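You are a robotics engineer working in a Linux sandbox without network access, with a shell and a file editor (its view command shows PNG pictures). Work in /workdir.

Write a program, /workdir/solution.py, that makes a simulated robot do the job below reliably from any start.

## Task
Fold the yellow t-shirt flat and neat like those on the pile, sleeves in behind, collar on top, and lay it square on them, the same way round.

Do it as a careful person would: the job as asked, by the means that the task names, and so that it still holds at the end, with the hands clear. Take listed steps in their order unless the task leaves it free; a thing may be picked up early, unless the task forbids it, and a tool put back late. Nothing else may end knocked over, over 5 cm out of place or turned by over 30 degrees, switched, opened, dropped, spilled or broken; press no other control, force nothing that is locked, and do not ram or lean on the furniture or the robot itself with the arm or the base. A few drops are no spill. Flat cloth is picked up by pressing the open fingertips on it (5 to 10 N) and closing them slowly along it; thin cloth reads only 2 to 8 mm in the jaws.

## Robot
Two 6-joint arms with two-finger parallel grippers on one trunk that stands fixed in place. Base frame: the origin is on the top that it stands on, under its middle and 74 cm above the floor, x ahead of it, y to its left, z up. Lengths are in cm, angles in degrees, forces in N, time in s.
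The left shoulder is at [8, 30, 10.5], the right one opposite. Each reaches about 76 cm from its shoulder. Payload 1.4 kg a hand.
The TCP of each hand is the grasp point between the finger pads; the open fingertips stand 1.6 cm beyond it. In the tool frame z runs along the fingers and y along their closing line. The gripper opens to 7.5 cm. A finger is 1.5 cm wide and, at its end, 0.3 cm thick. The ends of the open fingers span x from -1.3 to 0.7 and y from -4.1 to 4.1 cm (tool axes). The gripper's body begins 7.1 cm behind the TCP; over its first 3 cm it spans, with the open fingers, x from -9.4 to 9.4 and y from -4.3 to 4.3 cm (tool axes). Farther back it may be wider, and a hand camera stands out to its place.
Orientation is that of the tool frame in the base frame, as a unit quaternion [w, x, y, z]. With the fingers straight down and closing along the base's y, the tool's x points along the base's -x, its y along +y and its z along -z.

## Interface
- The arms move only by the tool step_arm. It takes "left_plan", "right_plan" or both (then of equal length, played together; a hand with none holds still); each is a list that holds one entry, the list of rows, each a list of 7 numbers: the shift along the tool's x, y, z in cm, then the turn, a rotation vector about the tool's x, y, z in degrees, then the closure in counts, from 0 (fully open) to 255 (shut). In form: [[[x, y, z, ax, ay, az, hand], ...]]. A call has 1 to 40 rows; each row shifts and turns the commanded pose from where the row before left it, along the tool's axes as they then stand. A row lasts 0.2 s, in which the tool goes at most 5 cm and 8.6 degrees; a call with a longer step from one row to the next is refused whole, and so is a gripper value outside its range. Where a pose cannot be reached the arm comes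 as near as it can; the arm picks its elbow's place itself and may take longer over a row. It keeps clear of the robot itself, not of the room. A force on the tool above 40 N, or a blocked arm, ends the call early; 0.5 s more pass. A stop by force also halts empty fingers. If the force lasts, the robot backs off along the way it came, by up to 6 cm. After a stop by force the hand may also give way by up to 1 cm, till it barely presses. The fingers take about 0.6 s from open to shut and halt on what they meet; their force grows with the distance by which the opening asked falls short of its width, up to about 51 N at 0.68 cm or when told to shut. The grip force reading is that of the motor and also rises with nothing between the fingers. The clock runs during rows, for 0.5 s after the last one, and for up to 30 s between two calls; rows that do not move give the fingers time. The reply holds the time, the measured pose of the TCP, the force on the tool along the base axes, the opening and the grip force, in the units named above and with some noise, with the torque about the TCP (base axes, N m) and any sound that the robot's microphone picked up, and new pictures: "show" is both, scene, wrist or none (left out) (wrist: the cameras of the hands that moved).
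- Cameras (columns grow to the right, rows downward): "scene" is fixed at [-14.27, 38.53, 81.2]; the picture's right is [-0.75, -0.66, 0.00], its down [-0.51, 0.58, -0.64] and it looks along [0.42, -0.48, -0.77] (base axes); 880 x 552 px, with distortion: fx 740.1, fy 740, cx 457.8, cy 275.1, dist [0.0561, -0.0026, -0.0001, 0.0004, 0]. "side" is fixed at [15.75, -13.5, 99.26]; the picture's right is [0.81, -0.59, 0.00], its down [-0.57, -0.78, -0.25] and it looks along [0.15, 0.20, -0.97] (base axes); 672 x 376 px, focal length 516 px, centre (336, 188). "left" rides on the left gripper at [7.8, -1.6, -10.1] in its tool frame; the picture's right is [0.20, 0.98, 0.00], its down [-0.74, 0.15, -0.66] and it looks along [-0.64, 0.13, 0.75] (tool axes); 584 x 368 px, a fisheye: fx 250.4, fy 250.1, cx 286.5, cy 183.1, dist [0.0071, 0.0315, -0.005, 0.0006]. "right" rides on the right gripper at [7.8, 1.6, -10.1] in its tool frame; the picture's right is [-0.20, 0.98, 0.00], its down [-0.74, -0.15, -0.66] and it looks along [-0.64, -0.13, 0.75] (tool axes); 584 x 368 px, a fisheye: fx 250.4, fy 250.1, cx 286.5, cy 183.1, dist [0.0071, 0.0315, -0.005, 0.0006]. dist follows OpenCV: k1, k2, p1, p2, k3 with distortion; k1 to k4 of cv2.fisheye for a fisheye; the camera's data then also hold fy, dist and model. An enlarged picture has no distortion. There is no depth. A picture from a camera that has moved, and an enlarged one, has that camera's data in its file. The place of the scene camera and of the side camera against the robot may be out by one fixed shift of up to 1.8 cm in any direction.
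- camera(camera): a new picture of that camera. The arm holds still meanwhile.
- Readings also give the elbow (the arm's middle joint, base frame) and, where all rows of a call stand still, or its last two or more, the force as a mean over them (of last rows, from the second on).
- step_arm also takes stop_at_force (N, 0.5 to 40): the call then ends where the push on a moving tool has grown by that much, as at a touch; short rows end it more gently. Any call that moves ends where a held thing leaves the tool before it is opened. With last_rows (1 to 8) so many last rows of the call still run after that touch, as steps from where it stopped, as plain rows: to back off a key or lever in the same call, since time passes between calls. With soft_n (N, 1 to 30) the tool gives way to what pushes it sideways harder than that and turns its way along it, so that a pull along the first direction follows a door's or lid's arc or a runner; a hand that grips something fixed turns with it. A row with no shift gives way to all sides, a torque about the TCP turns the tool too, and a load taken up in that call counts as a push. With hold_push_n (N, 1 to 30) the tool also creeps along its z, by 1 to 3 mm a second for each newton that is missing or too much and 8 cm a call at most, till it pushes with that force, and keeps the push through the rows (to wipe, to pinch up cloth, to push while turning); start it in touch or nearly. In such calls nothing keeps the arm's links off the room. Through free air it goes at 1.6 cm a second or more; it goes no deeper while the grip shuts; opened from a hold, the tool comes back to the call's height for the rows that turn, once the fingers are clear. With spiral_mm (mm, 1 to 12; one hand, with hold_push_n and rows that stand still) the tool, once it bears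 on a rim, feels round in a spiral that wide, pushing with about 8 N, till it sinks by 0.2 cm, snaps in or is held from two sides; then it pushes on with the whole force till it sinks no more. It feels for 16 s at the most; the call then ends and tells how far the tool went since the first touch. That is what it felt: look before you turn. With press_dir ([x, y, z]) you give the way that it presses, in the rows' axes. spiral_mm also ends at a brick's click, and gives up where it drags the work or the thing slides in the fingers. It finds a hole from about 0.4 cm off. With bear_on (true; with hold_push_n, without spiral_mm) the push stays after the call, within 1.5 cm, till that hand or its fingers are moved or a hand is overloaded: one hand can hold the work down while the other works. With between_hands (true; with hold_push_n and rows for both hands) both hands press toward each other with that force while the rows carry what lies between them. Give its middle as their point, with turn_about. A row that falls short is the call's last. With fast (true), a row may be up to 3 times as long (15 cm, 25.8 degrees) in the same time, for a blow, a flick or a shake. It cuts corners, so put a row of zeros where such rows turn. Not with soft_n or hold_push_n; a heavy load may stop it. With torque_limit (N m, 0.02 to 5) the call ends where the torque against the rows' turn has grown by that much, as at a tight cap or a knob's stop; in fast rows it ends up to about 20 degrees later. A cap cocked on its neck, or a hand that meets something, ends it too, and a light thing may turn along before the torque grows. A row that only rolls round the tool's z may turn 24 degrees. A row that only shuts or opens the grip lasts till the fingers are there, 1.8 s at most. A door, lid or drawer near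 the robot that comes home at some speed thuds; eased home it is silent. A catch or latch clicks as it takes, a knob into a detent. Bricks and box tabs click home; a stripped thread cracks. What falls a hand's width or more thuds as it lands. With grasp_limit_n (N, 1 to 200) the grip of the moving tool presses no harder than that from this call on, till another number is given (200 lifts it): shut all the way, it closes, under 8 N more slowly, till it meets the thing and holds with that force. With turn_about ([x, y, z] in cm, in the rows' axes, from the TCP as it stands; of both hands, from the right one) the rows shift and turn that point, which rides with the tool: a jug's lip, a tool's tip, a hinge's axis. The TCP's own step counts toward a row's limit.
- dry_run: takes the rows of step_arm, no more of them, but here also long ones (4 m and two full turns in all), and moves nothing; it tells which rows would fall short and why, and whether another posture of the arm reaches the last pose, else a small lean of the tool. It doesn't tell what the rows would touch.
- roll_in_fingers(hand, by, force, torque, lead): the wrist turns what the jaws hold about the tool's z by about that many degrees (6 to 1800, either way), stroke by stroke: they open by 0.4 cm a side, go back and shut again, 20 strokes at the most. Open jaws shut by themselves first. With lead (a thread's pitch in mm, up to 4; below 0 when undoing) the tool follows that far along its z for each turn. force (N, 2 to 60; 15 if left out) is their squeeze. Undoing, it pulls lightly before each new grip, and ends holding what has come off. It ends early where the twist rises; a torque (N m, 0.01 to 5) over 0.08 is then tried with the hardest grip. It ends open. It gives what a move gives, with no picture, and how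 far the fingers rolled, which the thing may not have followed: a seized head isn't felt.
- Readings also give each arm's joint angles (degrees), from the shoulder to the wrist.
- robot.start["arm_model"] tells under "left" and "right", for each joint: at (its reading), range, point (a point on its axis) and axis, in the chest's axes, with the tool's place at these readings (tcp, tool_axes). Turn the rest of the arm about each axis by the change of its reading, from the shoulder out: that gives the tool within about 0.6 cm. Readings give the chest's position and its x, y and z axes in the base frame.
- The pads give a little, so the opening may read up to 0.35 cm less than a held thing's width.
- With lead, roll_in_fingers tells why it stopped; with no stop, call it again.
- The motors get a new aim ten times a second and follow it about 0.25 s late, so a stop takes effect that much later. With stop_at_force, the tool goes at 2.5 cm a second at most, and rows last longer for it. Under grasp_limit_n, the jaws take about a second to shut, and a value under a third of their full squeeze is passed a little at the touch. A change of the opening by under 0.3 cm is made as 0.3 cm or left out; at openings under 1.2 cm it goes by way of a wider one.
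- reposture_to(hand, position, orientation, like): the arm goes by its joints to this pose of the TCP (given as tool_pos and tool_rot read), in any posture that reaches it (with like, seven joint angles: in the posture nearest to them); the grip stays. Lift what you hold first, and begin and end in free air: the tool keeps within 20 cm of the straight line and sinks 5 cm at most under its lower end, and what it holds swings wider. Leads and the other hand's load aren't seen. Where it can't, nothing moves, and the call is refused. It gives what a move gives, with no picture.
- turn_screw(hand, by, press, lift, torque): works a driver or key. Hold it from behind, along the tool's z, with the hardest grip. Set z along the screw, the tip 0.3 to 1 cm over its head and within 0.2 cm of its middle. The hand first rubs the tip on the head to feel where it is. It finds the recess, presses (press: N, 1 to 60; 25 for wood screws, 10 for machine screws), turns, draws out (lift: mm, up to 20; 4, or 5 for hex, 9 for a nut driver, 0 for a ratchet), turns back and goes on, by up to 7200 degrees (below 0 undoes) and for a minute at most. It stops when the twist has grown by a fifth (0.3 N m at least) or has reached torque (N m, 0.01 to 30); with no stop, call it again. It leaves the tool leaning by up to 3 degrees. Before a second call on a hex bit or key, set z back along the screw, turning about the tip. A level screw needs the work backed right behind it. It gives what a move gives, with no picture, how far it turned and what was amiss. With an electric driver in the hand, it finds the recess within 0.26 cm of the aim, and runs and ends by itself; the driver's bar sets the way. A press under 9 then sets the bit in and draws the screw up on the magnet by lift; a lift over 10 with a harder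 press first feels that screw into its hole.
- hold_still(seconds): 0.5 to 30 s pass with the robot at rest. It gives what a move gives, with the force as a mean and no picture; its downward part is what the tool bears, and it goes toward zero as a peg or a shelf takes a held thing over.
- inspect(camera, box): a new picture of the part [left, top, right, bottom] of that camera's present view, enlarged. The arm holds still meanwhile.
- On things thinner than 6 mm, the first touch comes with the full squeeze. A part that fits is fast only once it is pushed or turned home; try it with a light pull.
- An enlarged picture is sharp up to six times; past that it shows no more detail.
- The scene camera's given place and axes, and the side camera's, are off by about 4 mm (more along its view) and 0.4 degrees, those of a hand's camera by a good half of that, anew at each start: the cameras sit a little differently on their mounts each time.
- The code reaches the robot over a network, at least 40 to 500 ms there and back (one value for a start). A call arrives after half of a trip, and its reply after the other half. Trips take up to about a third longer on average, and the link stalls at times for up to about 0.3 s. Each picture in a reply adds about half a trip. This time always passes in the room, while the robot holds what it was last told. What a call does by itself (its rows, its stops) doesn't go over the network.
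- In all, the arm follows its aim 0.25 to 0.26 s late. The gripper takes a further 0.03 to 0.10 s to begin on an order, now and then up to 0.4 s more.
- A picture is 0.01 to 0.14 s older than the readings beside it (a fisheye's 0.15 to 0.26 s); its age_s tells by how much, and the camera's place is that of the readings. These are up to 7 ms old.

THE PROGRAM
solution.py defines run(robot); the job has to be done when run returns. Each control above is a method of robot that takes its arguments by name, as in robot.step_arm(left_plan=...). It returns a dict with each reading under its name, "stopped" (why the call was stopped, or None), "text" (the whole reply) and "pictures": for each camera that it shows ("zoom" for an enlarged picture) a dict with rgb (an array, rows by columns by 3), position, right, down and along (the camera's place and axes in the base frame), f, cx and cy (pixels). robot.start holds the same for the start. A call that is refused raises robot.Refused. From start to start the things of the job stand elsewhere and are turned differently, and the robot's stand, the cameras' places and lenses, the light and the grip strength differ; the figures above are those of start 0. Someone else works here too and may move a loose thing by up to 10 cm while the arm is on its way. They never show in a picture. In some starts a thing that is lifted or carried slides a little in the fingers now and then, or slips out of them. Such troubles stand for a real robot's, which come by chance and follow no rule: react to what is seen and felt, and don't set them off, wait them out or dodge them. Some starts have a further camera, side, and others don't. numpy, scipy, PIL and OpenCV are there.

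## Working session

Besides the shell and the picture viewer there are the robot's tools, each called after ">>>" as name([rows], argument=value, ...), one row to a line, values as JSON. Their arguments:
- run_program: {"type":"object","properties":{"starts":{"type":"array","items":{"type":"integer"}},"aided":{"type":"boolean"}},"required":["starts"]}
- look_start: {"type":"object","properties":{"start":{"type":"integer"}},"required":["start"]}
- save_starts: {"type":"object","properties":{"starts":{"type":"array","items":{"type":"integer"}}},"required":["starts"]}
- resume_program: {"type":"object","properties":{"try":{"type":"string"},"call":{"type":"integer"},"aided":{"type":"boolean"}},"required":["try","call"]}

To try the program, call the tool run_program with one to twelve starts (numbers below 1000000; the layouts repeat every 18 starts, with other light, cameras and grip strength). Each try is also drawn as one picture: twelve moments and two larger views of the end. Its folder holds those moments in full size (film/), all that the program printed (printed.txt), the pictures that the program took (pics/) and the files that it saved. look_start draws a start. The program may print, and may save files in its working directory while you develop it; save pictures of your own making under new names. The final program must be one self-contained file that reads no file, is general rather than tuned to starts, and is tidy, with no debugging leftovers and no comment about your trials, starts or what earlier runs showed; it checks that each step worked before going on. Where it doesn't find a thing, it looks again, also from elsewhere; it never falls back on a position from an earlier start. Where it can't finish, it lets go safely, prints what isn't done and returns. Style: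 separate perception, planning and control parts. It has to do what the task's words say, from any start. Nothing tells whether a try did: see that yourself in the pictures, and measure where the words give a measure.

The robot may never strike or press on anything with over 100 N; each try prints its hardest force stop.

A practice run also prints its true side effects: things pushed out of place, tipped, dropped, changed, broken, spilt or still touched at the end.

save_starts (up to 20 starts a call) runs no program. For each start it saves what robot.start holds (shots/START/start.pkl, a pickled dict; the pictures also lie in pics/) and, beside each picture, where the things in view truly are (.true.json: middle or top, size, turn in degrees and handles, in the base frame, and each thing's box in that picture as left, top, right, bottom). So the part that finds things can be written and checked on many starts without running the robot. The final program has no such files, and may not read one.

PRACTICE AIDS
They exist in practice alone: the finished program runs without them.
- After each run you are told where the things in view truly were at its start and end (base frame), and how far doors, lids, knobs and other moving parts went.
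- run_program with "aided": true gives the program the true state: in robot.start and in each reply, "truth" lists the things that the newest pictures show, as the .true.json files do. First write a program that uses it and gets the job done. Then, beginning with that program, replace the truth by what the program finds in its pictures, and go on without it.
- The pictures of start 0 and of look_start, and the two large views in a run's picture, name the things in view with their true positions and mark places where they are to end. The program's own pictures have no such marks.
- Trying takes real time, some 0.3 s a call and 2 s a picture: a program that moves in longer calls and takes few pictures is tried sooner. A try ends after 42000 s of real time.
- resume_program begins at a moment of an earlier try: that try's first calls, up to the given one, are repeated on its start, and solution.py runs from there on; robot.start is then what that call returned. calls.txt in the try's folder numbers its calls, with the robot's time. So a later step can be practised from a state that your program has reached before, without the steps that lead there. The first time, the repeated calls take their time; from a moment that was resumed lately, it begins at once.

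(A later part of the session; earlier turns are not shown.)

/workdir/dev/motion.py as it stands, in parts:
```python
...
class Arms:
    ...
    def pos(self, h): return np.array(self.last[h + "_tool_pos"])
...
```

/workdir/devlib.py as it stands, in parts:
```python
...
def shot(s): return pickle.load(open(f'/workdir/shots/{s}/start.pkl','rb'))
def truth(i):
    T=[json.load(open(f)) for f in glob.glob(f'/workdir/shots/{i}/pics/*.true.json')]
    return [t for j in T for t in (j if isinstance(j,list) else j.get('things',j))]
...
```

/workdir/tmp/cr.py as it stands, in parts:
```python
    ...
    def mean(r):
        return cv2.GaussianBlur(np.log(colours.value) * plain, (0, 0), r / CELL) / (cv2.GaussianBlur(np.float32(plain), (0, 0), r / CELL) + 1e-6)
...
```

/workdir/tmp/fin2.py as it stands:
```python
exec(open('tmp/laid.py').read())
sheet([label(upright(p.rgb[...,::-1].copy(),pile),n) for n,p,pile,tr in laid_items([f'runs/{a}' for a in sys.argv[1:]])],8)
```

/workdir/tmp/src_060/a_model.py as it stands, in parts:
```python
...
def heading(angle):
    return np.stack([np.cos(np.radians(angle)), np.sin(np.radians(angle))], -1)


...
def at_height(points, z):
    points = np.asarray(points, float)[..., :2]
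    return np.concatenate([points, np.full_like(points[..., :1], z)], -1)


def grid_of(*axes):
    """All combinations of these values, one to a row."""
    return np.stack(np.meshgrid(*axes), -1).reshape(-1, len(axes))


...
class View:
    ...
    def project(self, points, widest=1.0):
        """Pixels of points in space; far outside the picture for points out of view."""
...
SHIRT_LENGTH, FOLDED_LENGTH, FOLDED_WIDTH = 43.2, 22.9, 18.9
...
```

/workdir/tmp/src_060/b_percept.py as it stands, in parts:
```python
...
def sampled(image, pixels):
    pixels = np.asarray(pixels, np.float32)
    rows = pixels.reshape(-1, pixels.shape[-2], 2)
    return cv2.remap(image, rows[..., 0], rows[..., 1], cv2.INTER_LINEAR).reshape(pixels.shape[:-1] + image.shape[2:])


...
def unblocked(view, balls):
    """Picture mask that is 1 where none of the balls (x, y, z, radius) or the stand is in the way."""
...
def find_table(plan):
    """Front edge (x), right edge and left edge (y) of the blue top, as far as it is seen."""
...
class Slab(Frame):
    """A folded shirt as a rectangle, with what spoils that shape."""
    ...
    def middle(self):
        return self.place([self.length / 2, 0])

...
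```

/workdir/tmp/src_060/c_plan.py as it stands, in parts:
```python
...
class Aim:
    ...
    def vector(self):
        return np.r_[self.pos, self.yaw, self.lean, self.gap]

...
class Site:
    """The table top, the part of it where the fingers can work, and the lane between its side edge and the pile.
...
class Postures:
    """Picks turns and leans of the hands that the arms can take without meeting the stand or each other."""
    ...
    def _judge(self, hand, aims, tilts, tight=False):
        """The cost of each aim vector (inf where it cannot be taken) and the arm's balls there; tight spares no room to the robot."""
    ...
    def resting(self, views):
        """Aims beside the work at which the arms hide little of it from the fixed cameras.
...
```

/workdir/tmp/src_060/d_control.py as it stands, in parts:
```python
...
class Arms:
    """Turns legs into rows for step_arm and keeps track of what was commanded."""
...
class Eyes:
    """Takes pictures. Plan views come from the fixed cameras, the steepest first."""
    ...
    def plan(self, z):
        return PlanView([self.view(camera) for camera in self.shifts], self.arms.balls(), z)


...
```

View /workdir/tmp/a.jpg

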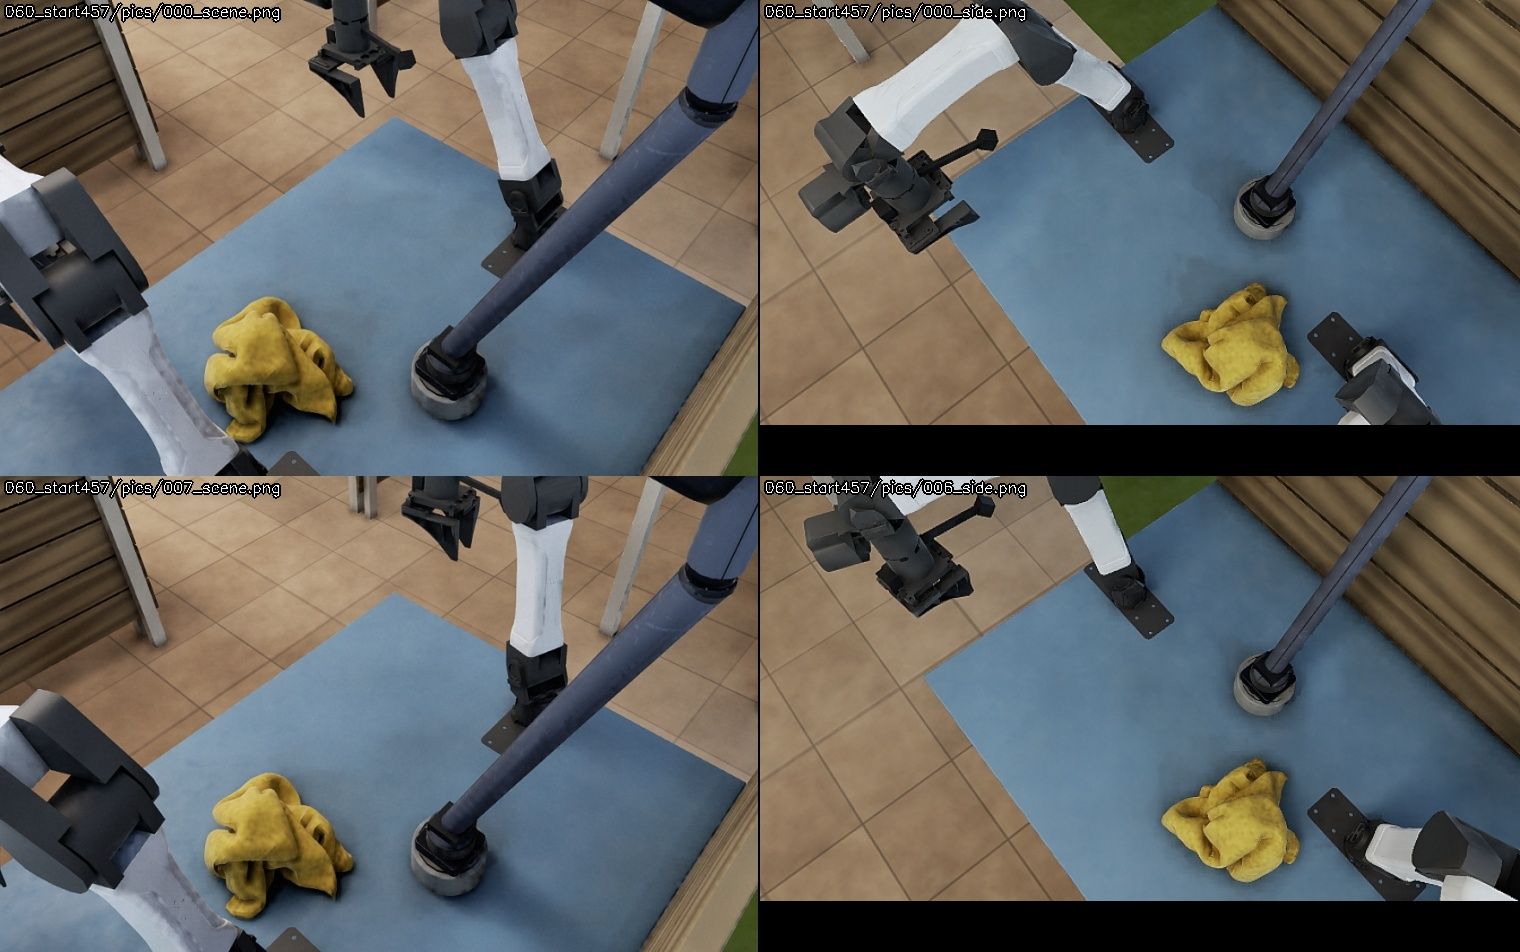

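```bash
cd /workdir && cat > tmp/r2.py <<'EOF'
exec(open('devlib.py').read())
import sys
for s in sorted(map(int,os.listdir('shots')))[int(sys.argv[1])::2]:
    st=shot(s)
    class R:
        start=st
        @staticmethod
        def camera(camera): return {'pictures':st['pictures']}
    arms=Arms(R); eyes=Eyes(R,arms); edges=find_table(eyes.plan(0.0))
    import re
    P0={0:None}
    pile=None
    for k in [s]+[q for q in map(int,os.listdir('shots')) if q%18==s%18]:
        t=[t for t in truth(k) if 'teal' in t['name']]
        if t: a=t[0]['yaw']-90; pile=Slab(np.array(t[0]['centre'][:2])-FOLDED_LENGTH/2*heading(a),a); break
    if pile is None: print(s,'no pile'); continue
    P=Postures(arms.chains,Site(edges,pile)); out=[]
    work = at_height(P.site.centre + grid_of(np.arange(-16, 17, 1), np.arange(-26, 27, 1)), 0.0)
    for views in (eyes.fixed,[v for v in eyes.fixed if v.rgb.shape[1]==880]):
        r=P.resting(views)
        balls=np.concatenate([np.c_[P._judge(h,a.vector()[None],np.arange(0.,61,3))[1][0],arms.chains[h].radii] for h,a in r.items()])
        cov=np.array([sampled(unblocked(v,balls),v.project(work))>.99 for v in views]).any(0).mean()
        out+=[[a.pos[:2].round().tolist() for a in r.values()],round(cov,3)]
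    print(s,s%18,np.round(edges),pile.middle(),views[0].pos.round(),*out,flush=True)
EOF
(python tmp/r2.py 0 > tmp/r2a.txt 2>&1 &  python tmp/r2.py 1 > tmp/r2b.txt 2>&1; wait); cat tmp/r2a.txt tmp/r2b.txt | sort -n
```

```text
0 0 [ 50. -34.  78.] [24.  51.3] [-15.  38.  80.] [[31.0, 42.0], [31.0, -42.0]] 1.0 [[31.0, 55.0], [31.0, -42.0]] 1.0
1 1 [ 50. -45.  76.] [29.3 37.1] [  2. -68.  65.] [[31.0, 42.0], [31.0, -42.0]] 1.0 [[31.0, 42.0], [6.0, -58.0]] 0.574
2 2 [ 45. -40.  80.] [22.6 55.8] [ 14. -54.  81.] [[31.0, 42.0], [31.0, -42.0]] 1.0 [[31.0, 42.0], [11.0, -47.0]] 0.996
3 3 [ 44. -40.  60.] [25.7 53.1] [67. 11. 84.] [[31.0, 42.0], [31.0, -42.0]] 1.0 [[31.0, 42.0], [31.0, -42.0]] 0.794
4 4 [ 50. -44.  75.] [29.6 41.6] [ 28. -50.  84.] [[31.0, 42.0], [31.0, -42.0]] 1.0 [[31.0, 42.0], [19.0, -43.0]] 0.998
5 5 [ 45. -40.  80.] [18.  56.5] [-25.  60.  59.] [[31.0, 42.0], [31.0, -42.0]] 1.0 [[37.0, 45.0], [31.0, -42.0]] 0.752
6 6 [ 51. -36.  84.] [22.9 51.5] [ 94. -67.  79.] [[31.0, 42.0], [31.0, -42.0]] 1.0 [[31.0, 42.0], [31.0, -42.0]] 0.999
7 7 [ 45. -40.  80.] [14.  50.5] [  8. -53.  82.] [[31.0, 42.0], [31.0, -42.0]] 1.0 [[31.0, 42.0], [15.0, -46.0]] 0.893
8 8 [ 50. -44.  75.] [29.6 50.5] [-14. -56.  68.] [[31.0, 42.0], [31.0, -42.0]] 1.0 [[31.0, 42.0], [37.0, -45.0]] 0.676
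9 9 [ 55. -77.  40.] [  7.5 -55.1] [23. 47. 86.] [[31.0, 42.0], [31.0, -42.0]] 1.0 [[31.0, 42.0], [31.0, -42.0]] 0.922
10 10 [ 45. -50.  69.] [24.9 44.8] [-17. -53.  71.] [[31.0, 42.0], [31.0, -42.0]] 1.0 [[31.0, 42.0], [37.0, -45.0]] 0.761
11 11 [ 45. -50.  66.] [26.5 34.2] [ 3. 62. 71.] [[31.0, 42.0], [31.0, -42.0]] 1.0 [[6.0, 48.0], [31.0, -42.0]] 0.711
12 12 [ 46. -41.  81.] [17.7 57.3] [ 13. -85. 103.] [[31.0, 42.0], [31.0, -42.0]] 1.0 [[31.0, 42.0], [6.0, -48.0]] 1.0
13 13 [ 50. -44.  75.] [30.  35.5] [ 12. -52.  81.] [[31.0, 42.0], [31.0, -42.0]] 1.0 [[31.0, 42.0], [15.0, -46.0]] 0.903
14 14 [ 50. -34.  65.] [21.2 49.9] [76.  7. 76.] [[31.0, 42.0], [31.0, -42.0]] 1.0 [[31.0, 42.0], [31.0, -42.0]] 0.746
15 15 [ 45. -40.  78.] [24.2 48.2] [68.  9. 82.] [[31.0, 42.0], [31.0, -42.0]] 1.0 [[31.0, 42.0], [31.0, -42.0]] 0.724
16 16 [ 50. -45.  75.] [28.2 37.3] [ -6. -55.  75.] [[31.0, 42.0], [31.0, -42.0]] 1.0 [[31.0, 42.0], [37.0, -45.0]] 0.622
17 17 [ 45. -32.  80.] [24.7 54.4] [  6. -66.  67.] [[31.0, 42.0], [31.0, -42.0]] 1.0 [[31.0, 42.0], [6.0, -58.0]] 0.784
18 0 [ 50. -72.  58.] [24.  51.3] [-23.  43.  71.] [[31.0, 42.0], [31.0, -42.0]] 1.0 [[31.0, 55.0], [31.0, -42.0]] 0.947
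19 1 [ 50. -44.  76.] [29.3 37.1] [ -5. -59.  72.] [[31.0, 42.0], [31.0, -42.0]] 1.0 [[31.0, 42.0], [37.0, -45.0]] 0.558
20 2 [ 44. -40.  80.] [22.6 55.8] [  5. -61.  73.] [[31.0, 42.0], [31.0, -42.0]] 1.0 [[31.0, 42.0], [6.0, -48.0]] 0.801
21 3 [ 45. -40.  80.] [25.7 53.1] [ 4. 48. 85.] [[31.0, 42.0], [31.0, -42.0]] 1.0 [[15.0, 64.0], [31.0, -42.0]] 0.994
27 9 [ 54. -76.  39.] [  7.5 -55.1] [14. 49. 85.] [[31.0, 42.0], [31.0, -42.0]] 1.0 [[19.0, 43.0], [31.0, -42.0]] 0.959
45 9 [ 55. -80.  40.] [  7.5 -55.1] [14. 58. 78.] [[31.0, 42.0], [31.0, -42.0]] 1.0 [[11.0, 47.0], [31.0, -42.0]] 0.995
100 10 [ 46. -49.  70.] [24.9 44.8] [-17. -57.  71.] [[31.0, 42.0], [31.0, -42.0]] 1.0 [[31.0, 42.0], [37.0, -45.0]] 0.718
101 11 [ 44. -50.  69.] [26.5 34.2] [  6.  80. 105.] [[31.0, 42.0], [31.0, -42.0]] 1.0 [[6.0, 65.0], [31.0, -42.0]] 0.981
102 12 [ 45. -40.  80.] [17.7 57.3] [ 16. -73. 110.] [[31.0, 42.0], [31.0, -42.0]] 1.0 [[31.0, 42.0], [6.0, -48.0]] 1.0
103 13 [ 50. -44.  75.] [30.  35.5] [ 11. -51.  81.] [[31.0, 42.0], [31.0, -42.0]] 1.0 [[31.0, 42.0], [19.0, -43.0]] 0.799
457 7 [ 45. -78.  47.] [14.  50.5] [-23.  37.  79.] [[31.0, 55.0], [31.0, -42.0]] 1.0 [[31.0, 55.0], [31.0, -42.0]] 0.998
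459 9 [ 55. -80.  40.] [  7.5 -55.1] [12. 67. 69.] [[31.0, 42.0], [31.0, -42.0]] 1.0 [[6.0, 48.0], [31.0, -42.0]] 1.0
1000 10 [ 46. -50.  67.] [24.9 44.8] [84.  0. 68.] [[31.0, 42.0], [31.0, -42.0]] 1.0 [[31.0, 42.0], [31.0, -42.0]] 0.68
1001 11 [ 45. -50.  70.] [26.5 34.2] [ 13.  78. 107.] [[31.0, 42.0], [31.0, -42.0]] 1.0 [[6.0, 48.0], [31.0, -42.0]] 1.0
1002 12 [ 45. -40.  79.] [17.7 57.3] [-24.  40.  75.] [[31.0, 42.0], [31.0, -42.0]] 1.0 [[24.0, 60.0], [31.0, -42.0]] 0.996
5003 17 [ 44. -40.  80.] [24.7 54.4] [ 9. 54. 80.] [[31.0, 42.0], [31.0, -42.0]] 1.0 [[6.0, 65.0], [31.0, -42.0]] 0.995
77777 17 [ 44. -40.  42.] [24.7 54.4] [78.  4. 73.] [[31.0, 42.0], [31.0, -42.0]] 1.0 [[31.0, 42.0], [31.0, -42.0]] 0.743
123456 12 [ 45. -40.  79.] [17.7 57.3] [ 21. -50.  84.] [[31.0, 42.0], [31.0, -42.0]] 1.0 [[31.0, 42.0], [19.0, -43.0]] 0.971
```

```bash
cd /workdir && python tmp/fin2.py 060_start459; grep -E "NOTE (turnover|berth|slide|z0|edges|shallow|correction)|leant|force|== h 0 shut|packet [0-9]" runs/060_start459/log.txt | cut -c1-260
```

```text
NOTE correction [ 1.8  1.9 -0.5  1.5 -0.6  2.4]
STEP check_packet 165.5
   slab [ 36.1 -23.6] 110.7 packet 22.3x17.9 tp-0.6 sk-0.8 ov0.5 f0.95 c-0.2
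NOTE correction [0.6 1.8 1.5 1.1 1.  1.6]
NOTE turnover (-1, 45, 0, np.float64(-19.5))
NOTE berth [-10.6 -18.5] -75.28210608150621
NOTE berth [-5.4 -0.9] 2.1336678672221296
NOTE berth [-0.2 -0.2] 1.6510616086661685
NOTE z0 0.3483079562893326
== h 0 shut tip [ 23.6 -29.5   2.2] 0.81
NOTE slide 1.6538990331311747
NOTE edges [-1.3 -2.4  0.  -0.7] creases 10.75 flaw 1.86
NOTE edges [-1.5 -2.4 -0.2 -0.6] creases 3.0625 flaw 1.4
NOTE edges [-1.5 -2.4 -0.3 -0.6] creases 2.4375 flaw 1.53
NOTE edges [-1.9 -2.4 -0.5 -0.3] creases 0.875 flaw 1.11
NOTE edges [-2.  -2.4 -0.5  0.3] creases 0.25 flaw 1.24
NOTE edges [-2.2 -2.4 -0.7  1.3] creases 2.0625 flaw 1.2
STEP check_packet 492.1
   slab [36.  22.1] -112.2 packet 22.2x19.1 tp-1.8 sk0.1 ov0.2 f0.94 c-0.8
NOTE correction [0.3 0.3 0.5 0.1 0.8 2.6]
NOTE turnover (-1, 45, 10, np.float64(-19.5))
NOTE berth [-14.  -44.7] 61.75642109751311
NOTE berth [-6.6  0.7] -4.837840630175492
NOTE berth [-0.3  0.1] 1.555137589735068
NOTE z0 0.4022371386499997
== h 0 shut tip [ 22.8 -30.7   2.4] 0.78
NOTE slide 0.0
NOTE edges [ 0.1 -2.4  0.  -0.5] creases 19.5625 flaw 2.83
NOTE edges [ 0.3 -2.4  0.3 -0.5] creases 10.125 flaw 2.82
NOTE edges [ 0.2 -2.4  0.1 -0.6] creases 9.9375 flaw 2.89
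NOTE edges [ 0.3 -2.6  0.3 -0.5] creases 9.8125 flaw 2.84
NOTE edges [ 0.5 -2.8  0.1  0.2] creases 10.125 flaw 2.49
NOTE edges [-0.1 -2.7  0.1  1.1] creases 0.75 flaw 2.48
STEP check_packet 807.3
   slab [ 35.5 -23.6] 111.9 packet 22.0x17.8 tp-0.8 sk-0.1 ov0.2 f0.94 c-0.8
NOTE correction [1.2 0.5 0.6 0.2 0.2 2.5]
NOTE turnover (-1, 45, 10, np.float64(-21.0))
NOTE berth [-10.  -20.2] -74.2628827192815
NOTE berth [-5.1 -0.6] 3.4004035462122886
NOTE berth [-0.3  0.2] 0.22314948889962238
NOTE z0 0.3910502127978324
== h 0 shut tip [ 24.  -32.1   2.6] 0.74
NOTE slide 0.0
NOTE edges [-0.  -2.5  2.   0.4] creases 21.6875 flaw 3.1
NOTE edges [ 0.  -2.3  1.5  0.6] creases 15.375 flaw 2.27
NOTE edges [-0.1 -2.1  1.5  0.6] creases 11.9375 flaw 2.19
NOTE edges [-0.  -1.8  1.3  0.7] creases 9.125 flaw 2.1
NOTE edges [1.1 0.1 4.4 3.4] creases 27.0 flaw inf
STEP check_packet 1149.1
   slab [ 35.3 -22.9] 110.4 packet 21.9x18.4 tp-1.3 sk-0.4 ov0.3 f0.95 c-1.0
NOTE correction [ 0.7  0.1  1.3 -0.2  0.9  2.4]
NOTE turnover (-1, 45, 10, np.float64(-16.5))
NOTE berth [ -8.8 -23.3] -70.12185144158782
NOTE berth [-4.5 -1.1] 4.859403778319063
NOTE berth [-0.4  0.3] -1.1676377000457592
NOTE z0 0.3972527078437785
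== h 0 shut tip [ 23.7 -33.6   2.4] 0.81
NOTE slide 0.3316239690219668
NOTE edges [-2.  -5.6 -0.1 -1.6] creases 7.9375 flaw 2.26
STEP check_packet 1405.3
   slab [35.5 21.9] -110.9 packet 21.9x18.9 tp-0.5 sk1.2 ov0.5 f0.96 c-0.4
NOTE correction [-0.1  0.8 -0.1  0.5  1.1  2.4]
NOTE turnover (-1, 45, 10, np.float64(-19.5))
NOTE berth [-12.5 -45.8] 64.32586384937156
NOTE berth [-6.7  1.1] -8.133445647597341
NOTE berth [0.2 0. ] 1.9228253359876817
NOTE z0 0.39296106477572607
NOTE shallow 0.7
== h 0 shut tip [ 22.9 -34.1   2.5] 0.89
NOTE slide 0.0
NOTE edges [ 0.1 -0.3  1.   1.9] creases 18.5 flaw 2.64
NOTE edges [ 0.2 -0.3  0.9  2.1] creases 4.0 flaw 1.54
NOTE edges [ 0.2 -0.2  0.9  2. ] creases 5.4375 flaw 1.52
NOTE edges [ 0.1 -0.2  0.9  2. ] creases 3.3125 flaw 1.28
t=1539.8 rows 9 sim 2.6 real 16  the right forearm leant on something, up to 8 N
NOTE edges [ 0.2 -0.1  0.9  1.9] creases 2.75 flaw 1.22
NOTE edges [ 0.1 -0.1  0.9  1.8] creases 3.9375 flaw 1.21
t=1775.8 rows 5 sim 3.3 real 1 stopped in row 5 (right hand): the force on the tool passed its limit at 65 N (the readings are from after the stop) (hand on the robot's body); the commanded pose is now the measured one stops so far: 1, the hardest at 65 N stop
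TROUBLE stopped in row 5 (right hand): the force on the tool passed its limit at 65 N (the readings are from after the stop) (hand on the robot's body); the commanded pose is now the measured one
STEP check_packet 2066.7
   slab [35.4 21.8] -108.8 packet 21.3x18.8 tp-2.0 sk0.4 ov0.4 f0.94 c-1.4
NOTE correction [ 1.5  0.1  0.3  0.1 -0.   2.6]
NOTE turnover (-1, 45, 10, np.float64(-18.0))
NOTE berth [-11.6 -47. ] 68.5221258286902
NOTE berth [-6.3 -0. ] -4.428528784658397
NOTE berth [-0.1  0.1] 2.7986021719028713
NOTE z0 0.404455225368942
== h 0 shut tip [ 23.2 -32.4   2.2] 0.93
NOTE slide 0.0
NOTE edges [-0.7 -1.5  1.1 -1.2] creases 18.625 flaw 2.66
NOTE edges [-0.7 -1.5  0.6 -0.8] creases 5.75 flaw 2.01
NOTE edges [-0.7 -1.5  0.4 -0.8] creases 5.9375 flaw 1.88
NOTE edges [-0.7 -1.4  0.6 -0.7] creases 5.5 flaw 1.91
NOTE edges [-0.8 -1.5  0.6 -0.4] creases 2.75 flaw 1.81
NOTE edges [-0.7 -1.5  0.4 -0.3] creases 3.5 flaw 1.8
```

View /workdir/tmp/a.jpg

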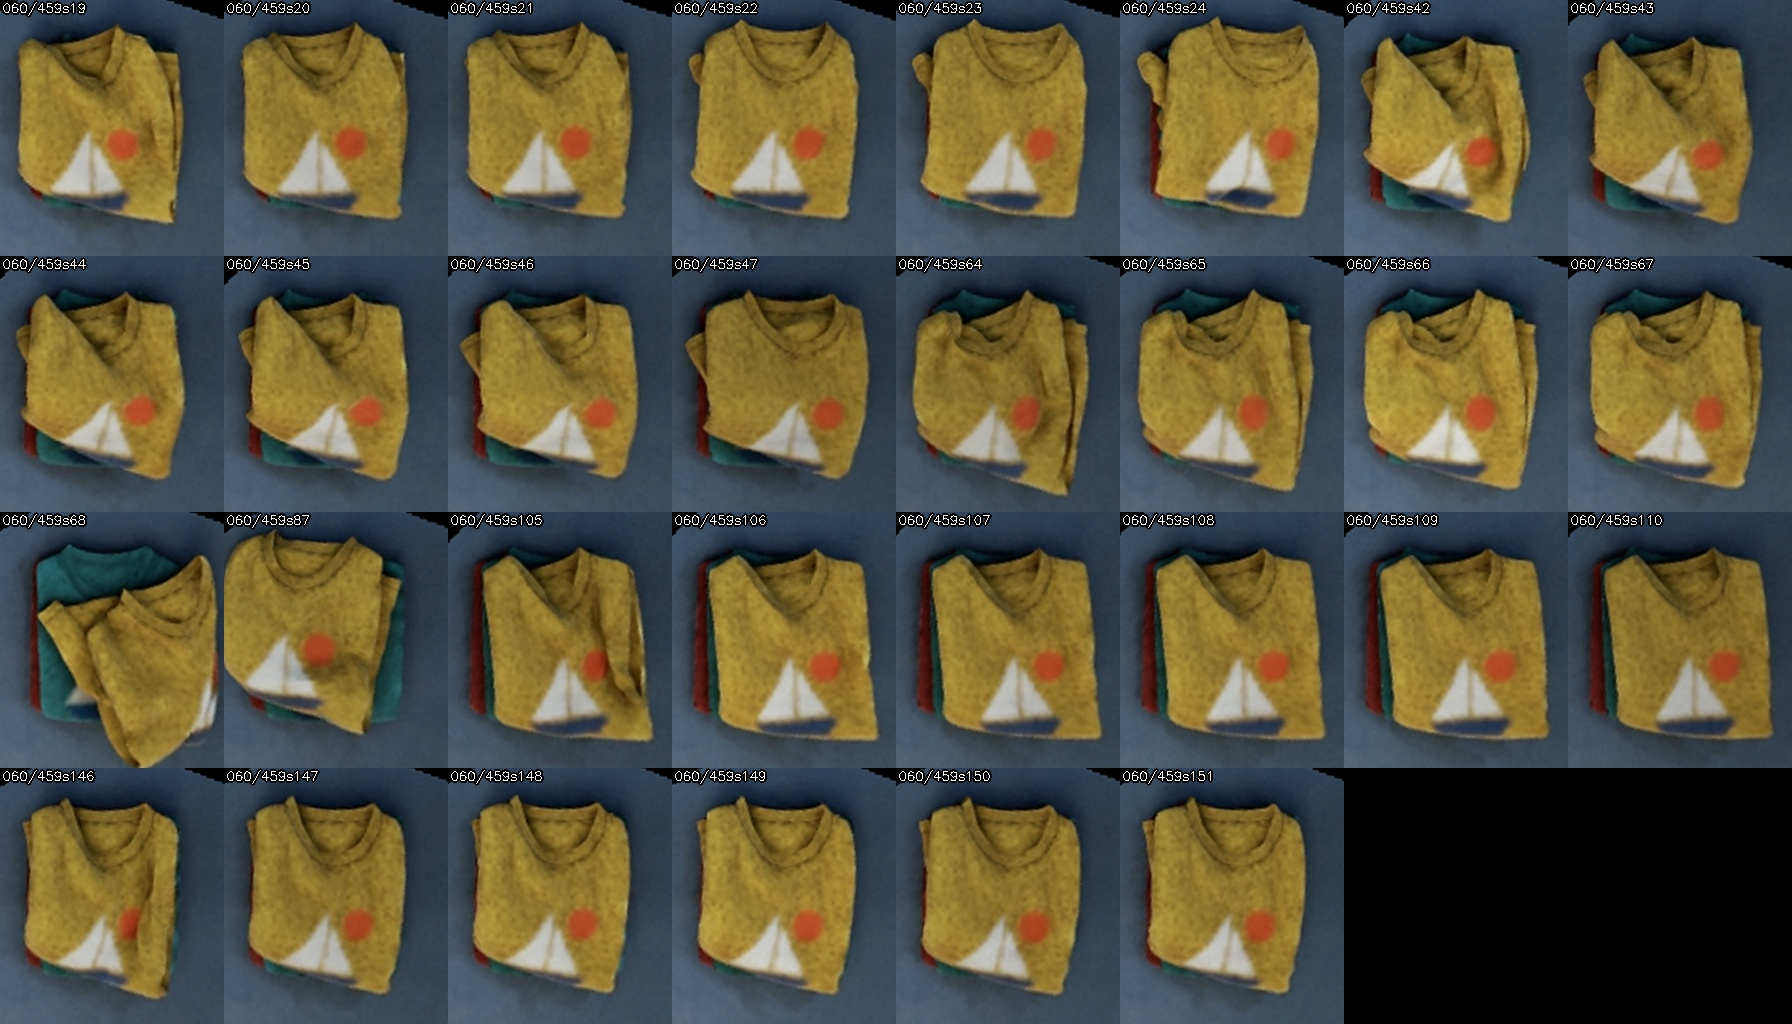

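```bash
cd /workdir && grep -n -B14 -A6 "^t=1775.8" runs/060_start459/log.txt | cut -c1-250; echo; grep -n -B7 "TROUBLE a pose" runs/060_start457/log.txt | cut -c1-330 | head -90
```

```text
1992-    right aim [ 33.  -26.2  41.   -4.    0.    0.    0. ] err [-0.2  0.3  0.8] w 0.15 F [-1.0, 4.1, -1.2]
1993-t=1763.6 rows 1 sim 1.0 real 6 
1994-    left aim [ 33.   28.7  41.  -23.    0.    0.    0. ] err [ 0.5 -2.8 -0. ] w 0.33 F [0.4, -7.7, 2.8]
1995-    right aim [ 33.  -28.7  41.   -4.    0.    0.    0. ] err [-0.2  1.5  0.7] w 0.15 F [-0.8, 7.4, -1.1]
1996-t=1769.2 rows 23 sim 5.6 real 40 
1997-    left aim [ 16.2  26.    1.5 -23.  -15.   30.    0. ] err [-0.1 -1.5 -0.1] w 0.33 F [0.2, -1.7, 0.8]
1998-    right aim [ 16.2 -26.    1.5 -19.    0.    0.    0. ] err [-0.3  0.2  1. ] w 0.15 F [0.8, 3.5, 0.8]
1999-t=1772.5 rows 9 sim 3.3 real 14 
2000-    left aim [ 31.2  42.3  14.  -10.    0.    0.    4.5] err [-0.1  0.1  0.2] w 4.33 F [-3.7, -1.4, -2.2]
2001-    right aim [ 31.2 -42.3  14.   10.    0.    0.    4.5] err [-0.2 -0.7  0.4] w 4.55 F [-2.0, 1.5, -2.6]
2002-STEP open_up 1772.5
2003-      picture 210 side t=None
2004-      picture 211 scene t=None
2005-== s122 corner 36 A985 P0 w1 t1772 [(array([42.5, 17.2]), 41, np.float64(5.0)), (array([ 12.9, -17.6]), 72, np.float64(5.0))]
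2006:t=1775.8 rows 5 sim 3.3 real 1 stopped in row 5 (right hand): the force on the tool passed its limit at 65 N (the readings are from after the stop) (hand on the robot's body); the commanded pose is now the measured one stops so far: 1, the harde
2007-    left aim [ 42.5  17.2   2.5 -49.2   9.8 -11.3   5. ] err [-1.1  0.2  1.2] w 5.03 F [0.3, -0.2, -1.0]
2008-    right aim [ 12.9 -17.6   2.5 -17.7   0.   -0.    5. ] err [-1.1 -2.4  2.2] w 4.85 F [-1.8, -0.2, -1.4]
2009-TROUBLE stopped in row 5 (right hand): the force on the tool passed its limit at 65 N (the readings are from after the stop) (hand on the robot's body); the commanded pose is now the measured one
2010-t=1779.0 rows 9 sim 3.2 real 2  stops so far: 1, the hardest at 65 N
2011-    left aim [ 31.2  42.3  14.  -10.    0.    0.    4.5] err [0.1 0.1 0.7] w 4.44 F [3.6, 0.9, 1.3]
2012-    right aim [ 31.2 -42.3  14.   10.    0.    0.    4.5] err [0.1 0.2 0.1] w 4.55 F [-3.5, 1.2, -1.2]

202-== s11 corner 35 A1108 P12 w13 t159 [(array([42.9,  6.8]), 114, np.float64(5.0)), (array([ 14.2, -20.7]), 216, np.float64(5.0))]
203-t=162.7 rows 8 sim 3.5 real 9 
204-    left aim [42.9  6.8  2.5 24.   0.   0.   5. ] err [-0.1  0.2  1.1] w 5.12 F [-2.7, 1.8, 0.8]
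205-    right aim [ 14.2 -20.7   2.5 126.1  -0.    0.    5. ] err [-0.1  0.   0.2] w 5.07 F [0.2, 0.7, 1.8]
206-t=163.6 rows 9 sim 0.9 real 3  right hand out of reach, approached as far as the arm can: row 1 (row 1: the arm would meet the robot's body; short by 0.6 cm and 0.0 degrees)
207-    left aim [42.9  6.8  3.  24.   0.   0.   0. ] err [ 0.   0.2 -0.2] w 5.12 F [0.3, 1.1, 1.3]
208-    right aim [ 14.2 -20.7   3.  126.1  -0.    0.    0. ] err [-0.1 -0.  -0.4] w 5.07 F [0.5, 1.5, 1.2]
209:TROUBLE a pose was out of reach
--
218-== s12 corner 35 A1116 P11 w13 t168 [(array([43.9, 15.7]), 83, np.float64(6.0)), (array([ 14.6, -20.4]), 216, np.float64(6.0))]
219-t=171.7 rows 7 sim 3.3 real 8 
220-    left aim [43.9 15.7  2.5 -7.3  7.4 -0.9  6. ] err [ 0.1 -0.2  0.6] w 6.01 F [0.0, -2.1, 1.0]
221-    right aim [ 14.6 -20.4   2.5 126.1  -0.    0.    6. ] err [-0.1 -0.2  0.2] w 6.08 F [1.3, 2.2, 1.5]
222-t=172.6 rows 9 sim 0.9 real 3  right hand out of reach, approached as far as the arm can: row 1 (row 1: the arm would meet the robot's body; short by 0.7 cm and 0.0 degrees)
223-    left aim [43.9 15.7  3.  -7.3  7.4 -0.9  0. ] err [ 0.  -0.2 -0.6] w 6.01 F [-0.5, -0.5, 1.4]
224-    right aim [ 14.6 -20.4   3.  126.1  -0.    0.    0. ] err [-0.1 -0.2 -0.3] w 6.08 F [0.2, 1.0, -0.3]
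225:TROUBLE a pose was out of reach
--
234-== s13 shoulder 35 A1112 P11 w13 t177 [(array([42.5,  7.7]), 114, np.float64(7.0)), (array([ 15. , -20.1]), 216, np.float64(7.0))]
235-t=180.3 rows 8 sim 3.2 real 3 
236-    left aim [42.5  7.7  2.5 24.   0.   0.   7. ] err [-0.9 -0.3  0.7] w 7.02 F [-0.6, -0.1, 0.8]
237-    right aim [ 15.  -20.1   2.5 126.1  -0.    0.    7. ] err [-0.7 -1.2  0.4] w 6.97 F [0.1, 0.1, 0.6]
238-t=181.2 rows 9 sim 0.9 real 2  right hand out of reach, approached as far as the arm can: row 1 (row 1: the arm would meet the robot's body; short by 0.7 cm and 0.0 degrees)
239-    left aim [42.5  7.7  3.  24.   0.   0.   0. ] err [-0.2 -0.4 -0.5] w 7.02 F [0.2, -0.3, -0.1]
240-    right aim [ 15.  -20.1   3.  126.1  -0.    0.    0. ] err [-0.1  0.2 -0.3] w 6.97 F [0.4, 1.0, 1.7]
241:TROUBLE a pose was out of reach
--
1203-    right aim [ 33.  -25.7  41.   26.1   0.    0.    0. ] err [ 0.3  1.  -0.2] w 0.23 F [0.3, 1.2, 2.6]
1204-t=995.4 rows 2 sim 1.1 real 5  stops so far: 2
1205-    left aim [ 33.   28.2  41.  -78.7   0.    0.    0. ] err [ 0.5 -1.1 -0.1] w 0.18 F [-0.8, -4.6, -4.0]
1206-    right aim [ 33.  -28.2  41.   26.1   0.    0.    0. ] err [ 0.3  1.5 -0.1] w 0.23 F [0.8, 3.9, 3.8]
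1207-t=1000.9 rows 25 sim 5.5 real 26  right hand out of reach, approached as far as the arm can: row 23 (row 23: the arm would meet the robot's body; short by 0.9 cm and 14.0 degrees) stops so far: 2
1208-    left aim [ 16.5  26.6   1.5 -78.7 -15.    0.    0. ] err [ 2.5 -0.5  2.3] w 0.16 F [-0.2, -1.6, 1.5]
1209-    right aim [ 16.5 -26.6   1.5  11.1 -15.  -30.    0. ] err [2.3 0.7 2.6] w 0.23 F [1.4, 1.2, 0.9]
1210:TROUBLE a pose was out of reach
--
1362-== s66 corner 37 A1089 P0 w5 t1117 [(array([43.5, 14.1]), 11, np.float64(5.0)), (array([ 13. , -19.4]), 64, np.float64(5.0))]
1363-t=1120.2 rows 5 sim 2.9 real 2  stops so far: 2
1364-    left aim [ 43.5  14.1   2.5 -78.6   0.   -0.    5. ] err [-0.1 -0.6  0.9] w 5.1 F [-0.7, 0.2, 0.7]
1365-    right aim [ 13.  -19.4   2.5 -25.8   0.   -0.    5. ] err [ 0.3 -0.1  0.1] w 5.1 F [0.1, 0.7, 1.7]
1366-t=1121.5 rows 9 sim 1.3 real 3  right hand out of reach, approached as far as the arm can: row 3 (row 3: the arm would meet the robot's body; short by 0.7 cm and 0.0 degrees) stops so far: 2
1367-    left aim [ 43.5  14.1   3.  -78.6   0.   -0.    0. ] err [-0.1 -0.6 -2.5] w 5.1 F [-0.5, -0.9, 1.3]
1368-    right aim [ 13.  -19.4   3.  -25.8   0.   -0.    0. ] err [ 0.3 -0.1 -1.6] w 5.1 F [-0.4, 1.1, 0.3]
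1369:TROUBLE a pose was out of reach
--
1666-== s80 corner None A1163 P38 w14 t1365 [(array([44.1, 13.3]), 28, np.float64(5.0)), (array([ 12.9, -17.6]), 63, np.float64(5.0))]
1667-t=1367.3 rows 5 sim 2.3 real 3  stops so far: 2
1668-    left aim [ 44.1  13.3   2.5 -61.9   0.   -0.    5. ] err [-0.8 -0.1  1.1] w 4.84 F [-1.0, 0.0, 0.5]
1669-    right aim [ 12.9 -17.6   2.5 -27.1   0.   -0.    5. ] err [-0.7 -1.1  0.3] w 4.89 F [0.4, 0.2, -1.0]
1670-t=1368.8 rows 9 sim 1.5 real 13  right hand out of reach, approached as far as the arm can: row 4 (row 4: the arm would meet the robot's body; short by 0.5 cm and 0.0 degrees) stops so far: 2
1671-    left aim [ 44.1  13.3   3.  -61.9   0.   -0.    0. ] err [-0.3 -0.2 -2.9] w 4.84 F [2.2, -2.5, 7.1]
1672-    right aim [ 12.9 -17.6   3.  -27.1   0.   -0.    0. ] err [ 0.1 -0.1 -2.4] w 4.89 F [0.2, -2.2, 5.6]
1673:TROUBLE a pose was out of reach
--
1881-      picture 189 side t=None
1882-      picture 190 scene t=None
1883-== s91 sleeve 42 A1312 P0 w16 t1554 [(array([10.1, 16.1]), 160, np.float64(5.0))]
1884-t=1557.5 rows 9 sim 3.2 real 1  stops so far: 2
1885-    right aim [10.1 16.1  2.5 69.6  5.2 14.1  5. ] err [-0.2 -1.   0.8] w 5.07 F [-0.1, -0.9, 0.3]
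1886-t=1558.3 rows 9 sim 0.8 real 0  right hand out of reach, approached as far as the arm can: row 1 (row 1: the arm would meet the robot's body; short by 1.2 cm and 0.0 degrees) stops so far: 2
1887-    right aim [10.1 16.1  3.  69.6  5.2 14.1  0. ] err [-0.1  0.   0.3] w 5.07 F [-0.5, 0.5, 1.8]
1888:TROUBLE a pose was out of reach
--
2508-      picture 257 side t=None
2509-      picture 258 scene t=None
2510-== s125 sleeve 49 A1277 P46 w16 t2098 [(array([11.3, 17.5]), 170, np.float64(5.0))]
2511-t=2101.7 rows 9 sim 3.2 real 2  stops so far: 2
2512-    right aim [11.3 17.5  2.5 79.5  4.1 22.1  5. ] err [-0.2 -1.1  0.1] w 5.07 F [-0.1, -0.5, 0.8]
2513-t=2102.6 rows 9 sim 0.9 real 3  right hand out of reach, approached as far as the arm can: row 1 (row 1: the arm would meet the robot's body; short by 1.1 cm and 0.0 degrees) stops so far: 2
2514-    right aim [11.3 17.5  3.  79.5  4.1 22.1  0. ] err [-0.   0.  -0.2] w 5.07 F [0.3, 1.5, 0.8]
2515:TROUBLE a pose was out of reach
```

```bash
cd /workdir && grep -A2 -E "passed its limit|leant on" runs/05[3-9]*/log.txt runs/060*/log.txt | grep -v TROUBLE | cut -c1-300 | head -70; for d in runs/05[3-9]* runs/060*; do s=${d##*start}; s=${s%%_*}; if [ $((s%18)) = 9 -o $((s%18)) = 7 ]; then echo -n "${d#runs/} "; fi; done; echo; ls runs | tail -60 | tr '\n' ' '
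```

```text
runs/057_start404/log.txt:t=831.9 rows 11 sim 4.9 real 91  the left forearm leant on something, up to 19 N stops so far: 1
runs/057_start404/log.txt-    left aim [20.7 62.9 13.  26.9 35.1 -5.6  3. ] err [ 0.1 -0.4 -0.6] w 3.04 F [-0.2, 1.5, 0.5]
runs/057_start404/log.txt-      truth [[25.6, 38.4, 5.1], [21.1, 48.0, 4.3], [30.1, 43.1, 5.9], [27.6, 48.8, 5.2]] neck [21.6, 44.5, 4.4] open 0.28 top 8.2
--
runs/058_start422/log.txt:t=227.7 rows 11 sim 3.3 real 57 stopped in row 10 (left hand): the arm was blocked; the commanded pose is now the measured one the left forearm leant on something, up to 20 N stops so far: 1 stopped in row 10 (left hand): the arm was blocked; the commanded pose is now the m
runs/058_start422/log.txt-    left aim [20.9 62.5 13.  27.  35.1 -5.6  3. ] err [ 2.1 -3.6 -7. ] w 3.01 F [-0.4, -3.0, -0.5]
runs/058_start422/log.txt-      truth [[24.4, 40.8, 5.0], [22.7, 49.6, 4.8], [31.0, 41.8, 6.0], [27.4, 52.8, 5.8]] neck [20.7, 44.8, 4.3] open 0.28 top 8.1
--
runs/059_start440/log.txt:t=425.2 rows 11 sim 3.0 real 68 stopped in row 10 (left hand): the arm was blocked; the commanded pose is now the measured one the left forearm leant on something, up to 42 N stops so far: 1 stopped in row 10 (left hand): the arm was blocked; the commanded pose is now the m
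runs/059_start440/log.txt-    left aim [20.9 63.6 13.  18.6 24.8 19.4  3. ] err [ 2.  -4.2 -6.3] w 2.97 F [-1.5, -4.9, -0.5]
runs/059_start440/log.txt:t=428.9 rows 10 sim 3.7 real 48  the left forearm leant on something, up to 15 N stops so far: 1
runs/059_start440/log.txt-    left aim [ 31.2  42.3  14.  -10.    0.    0.    4.5] err [-0.2 -0.4 -0. ] w 4.54 F [-2.2, -1.3, -2.1]
runs/059_start440/log.txt-    right aim [ 31.2 -42.3  14.   10.    0.    0.    4.5] err [ 0.2 -0.   0.7] w 4.55 F [-1.0, 0.7, 0.9]
--
runs/059_start440/log.txt:t=739.4 rows 11 sim 2.7 real 35 stopped in row 10 (left hand): the arm was blocked; the commanded pose is now the measured one the left forearm leant on something, up to 30 N stops so far: 2 stopped in row 10 (left hand): the arm was blocked; the commanded pose is now the m
runs/059_start440/log.txt-    left aim [21.3 64.8 13.  25.2 34.9 -6.7  3. ] err [ 3.8 -6.3 -7. ] w 3.0 F [-0.5, -2.8, -0.5]
--
runs/059_start440/log.txt:t=1149.9 rows 5 sim 1.8 real 59 stopped in row 5 (left hand): the arm was blocked; the commanded pose is now the measured one the left forearm leant on something, up to 54 N stops so far: 3 stopped in row 5 (left hand): the arm was blocked; the commanded pose is now the mea
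runs/059_start440/log.txt-    left aim [ 29.7  59.    6.1  34.7  47.3 -30.2   0. ] err [ 0.1 -0.5  0.8] w 0.76 F [0.6, 1.8, 0.2]
runs/059_start440/log.txt:t=1153.1 rows 10 sim 3.2 real 51  the left forearm leant on something, up to 5 N stops so far: 3
runs/059_start440/log.txt-    left aim [ 31.2  42.3  14.  -10.    0.    0.    4.5] err [ 0.5  0.1 -0.6] w 4.61 F [-0.4, -0.1, 0.7]
runs/059_start440/log.txt-    right aim [ 31.2 -42.3  14.   10.    0.    0.    4.5] err [ 0.4 -0.3  0.1] w 4.47 F [-0.6, 0.7, -0.2]
--
runs/059_start441/log.txt:t=884.9 rows 6 sim 2.1 real 26  the right forearm leant on something, up to 9 N
runs/059_start441/log.txt-    right aim [ -1.2 -71.6  12.5 -82.7   0.    0.    4.5] err [ 0.9  0.2 -0.6] w 4.5 F [0.5, -0.7, 0.1]
runs/059_start441/log.txt-STEP check_pile 884.9
--
runs/060_start459/log.txt:t=1539.8 rows 9 sim 2.6 real 16  the right forearm leant on something, up to 8 N
runs/060_start459/log.txt-    right aim [ -1.9 -71.1  12.5 -84.    0.    0.    4.5] err [ 0.2 -1.1 -0.7] w 4.48 F [-0.7, 1.8, -1.9]
runs/060_start459/log.txt-STEP check_pile 1539.8
--
runs/060_start459/log.txt:t=1775.8 rows 5 sim 3.3 real 1 stopped in row 5 (right hand): the force on the tool passed its limit at 65 N (the readings are from after the stop) (hand on the robot's body); the commanded pose is now the measured one stops so far: 1, the hardest at 65 N stopped in row 5 (
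runs/060_start459/log.txt-    left aim [ 42.5  17.2   2.5 -49.2   9.8 -11.3   5. ] err [-1.1  0.2  1.2] w 5.03 F [0.3, -0.2, -1.0]
runs/060_start459/log.txt-    right aim [ 12.9 -17.6   2.5 -17.7   0.   -0.    5. ] err [-1.1 -2.4  2.2] w 4.85 F [-1.8, -0.2, -1.4]
runs/060_start459/log.txt-t=1779.0 rows 9 sim 3.2 real 2  stops so far: 1, the hardest at 65 N
runs/060_start459/log.txt-    left aim [ 31.2  42.3  14.  -10.    0.    0.    4.5] err [0.1 0.1 0.7] w 4.44 F [3.6, 0.9, 1.3]
053_start349 053_start351 053_start369 054_start369 055_start369 056_start369 057_start403 057_start405 058_start405 058_start421 059_start439 059_start441 060_start457 060_start459 
053_start345 053_start346 053_start347 053_start349 053_start351 053_start353 053_start355 053_start359 053_start369 054_start369 055_start369 056_start369 057_start400 057_start401 057_start402 057_start403 057_start404 057_start405 057_start406 057_start407 057_start408 057_start409 057_start410 057_start411 058_start405 058_start406 058_start412 058_start413 058_start414 058_start415 058_start416 058_start417 058_start421 058_start422 058_start425 058_start427 059_start430 059_start431 059_start432 059_start433 059_start434 059_start435 059_start436 059_start437 059_start438 059_start439 059_start440 059_start441 060_start454 060_start455 060_start456 060_start457 060_start458 060_start459 060_start460 060_start461 060_start462 060_start463 060_start464 060_start465 
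```

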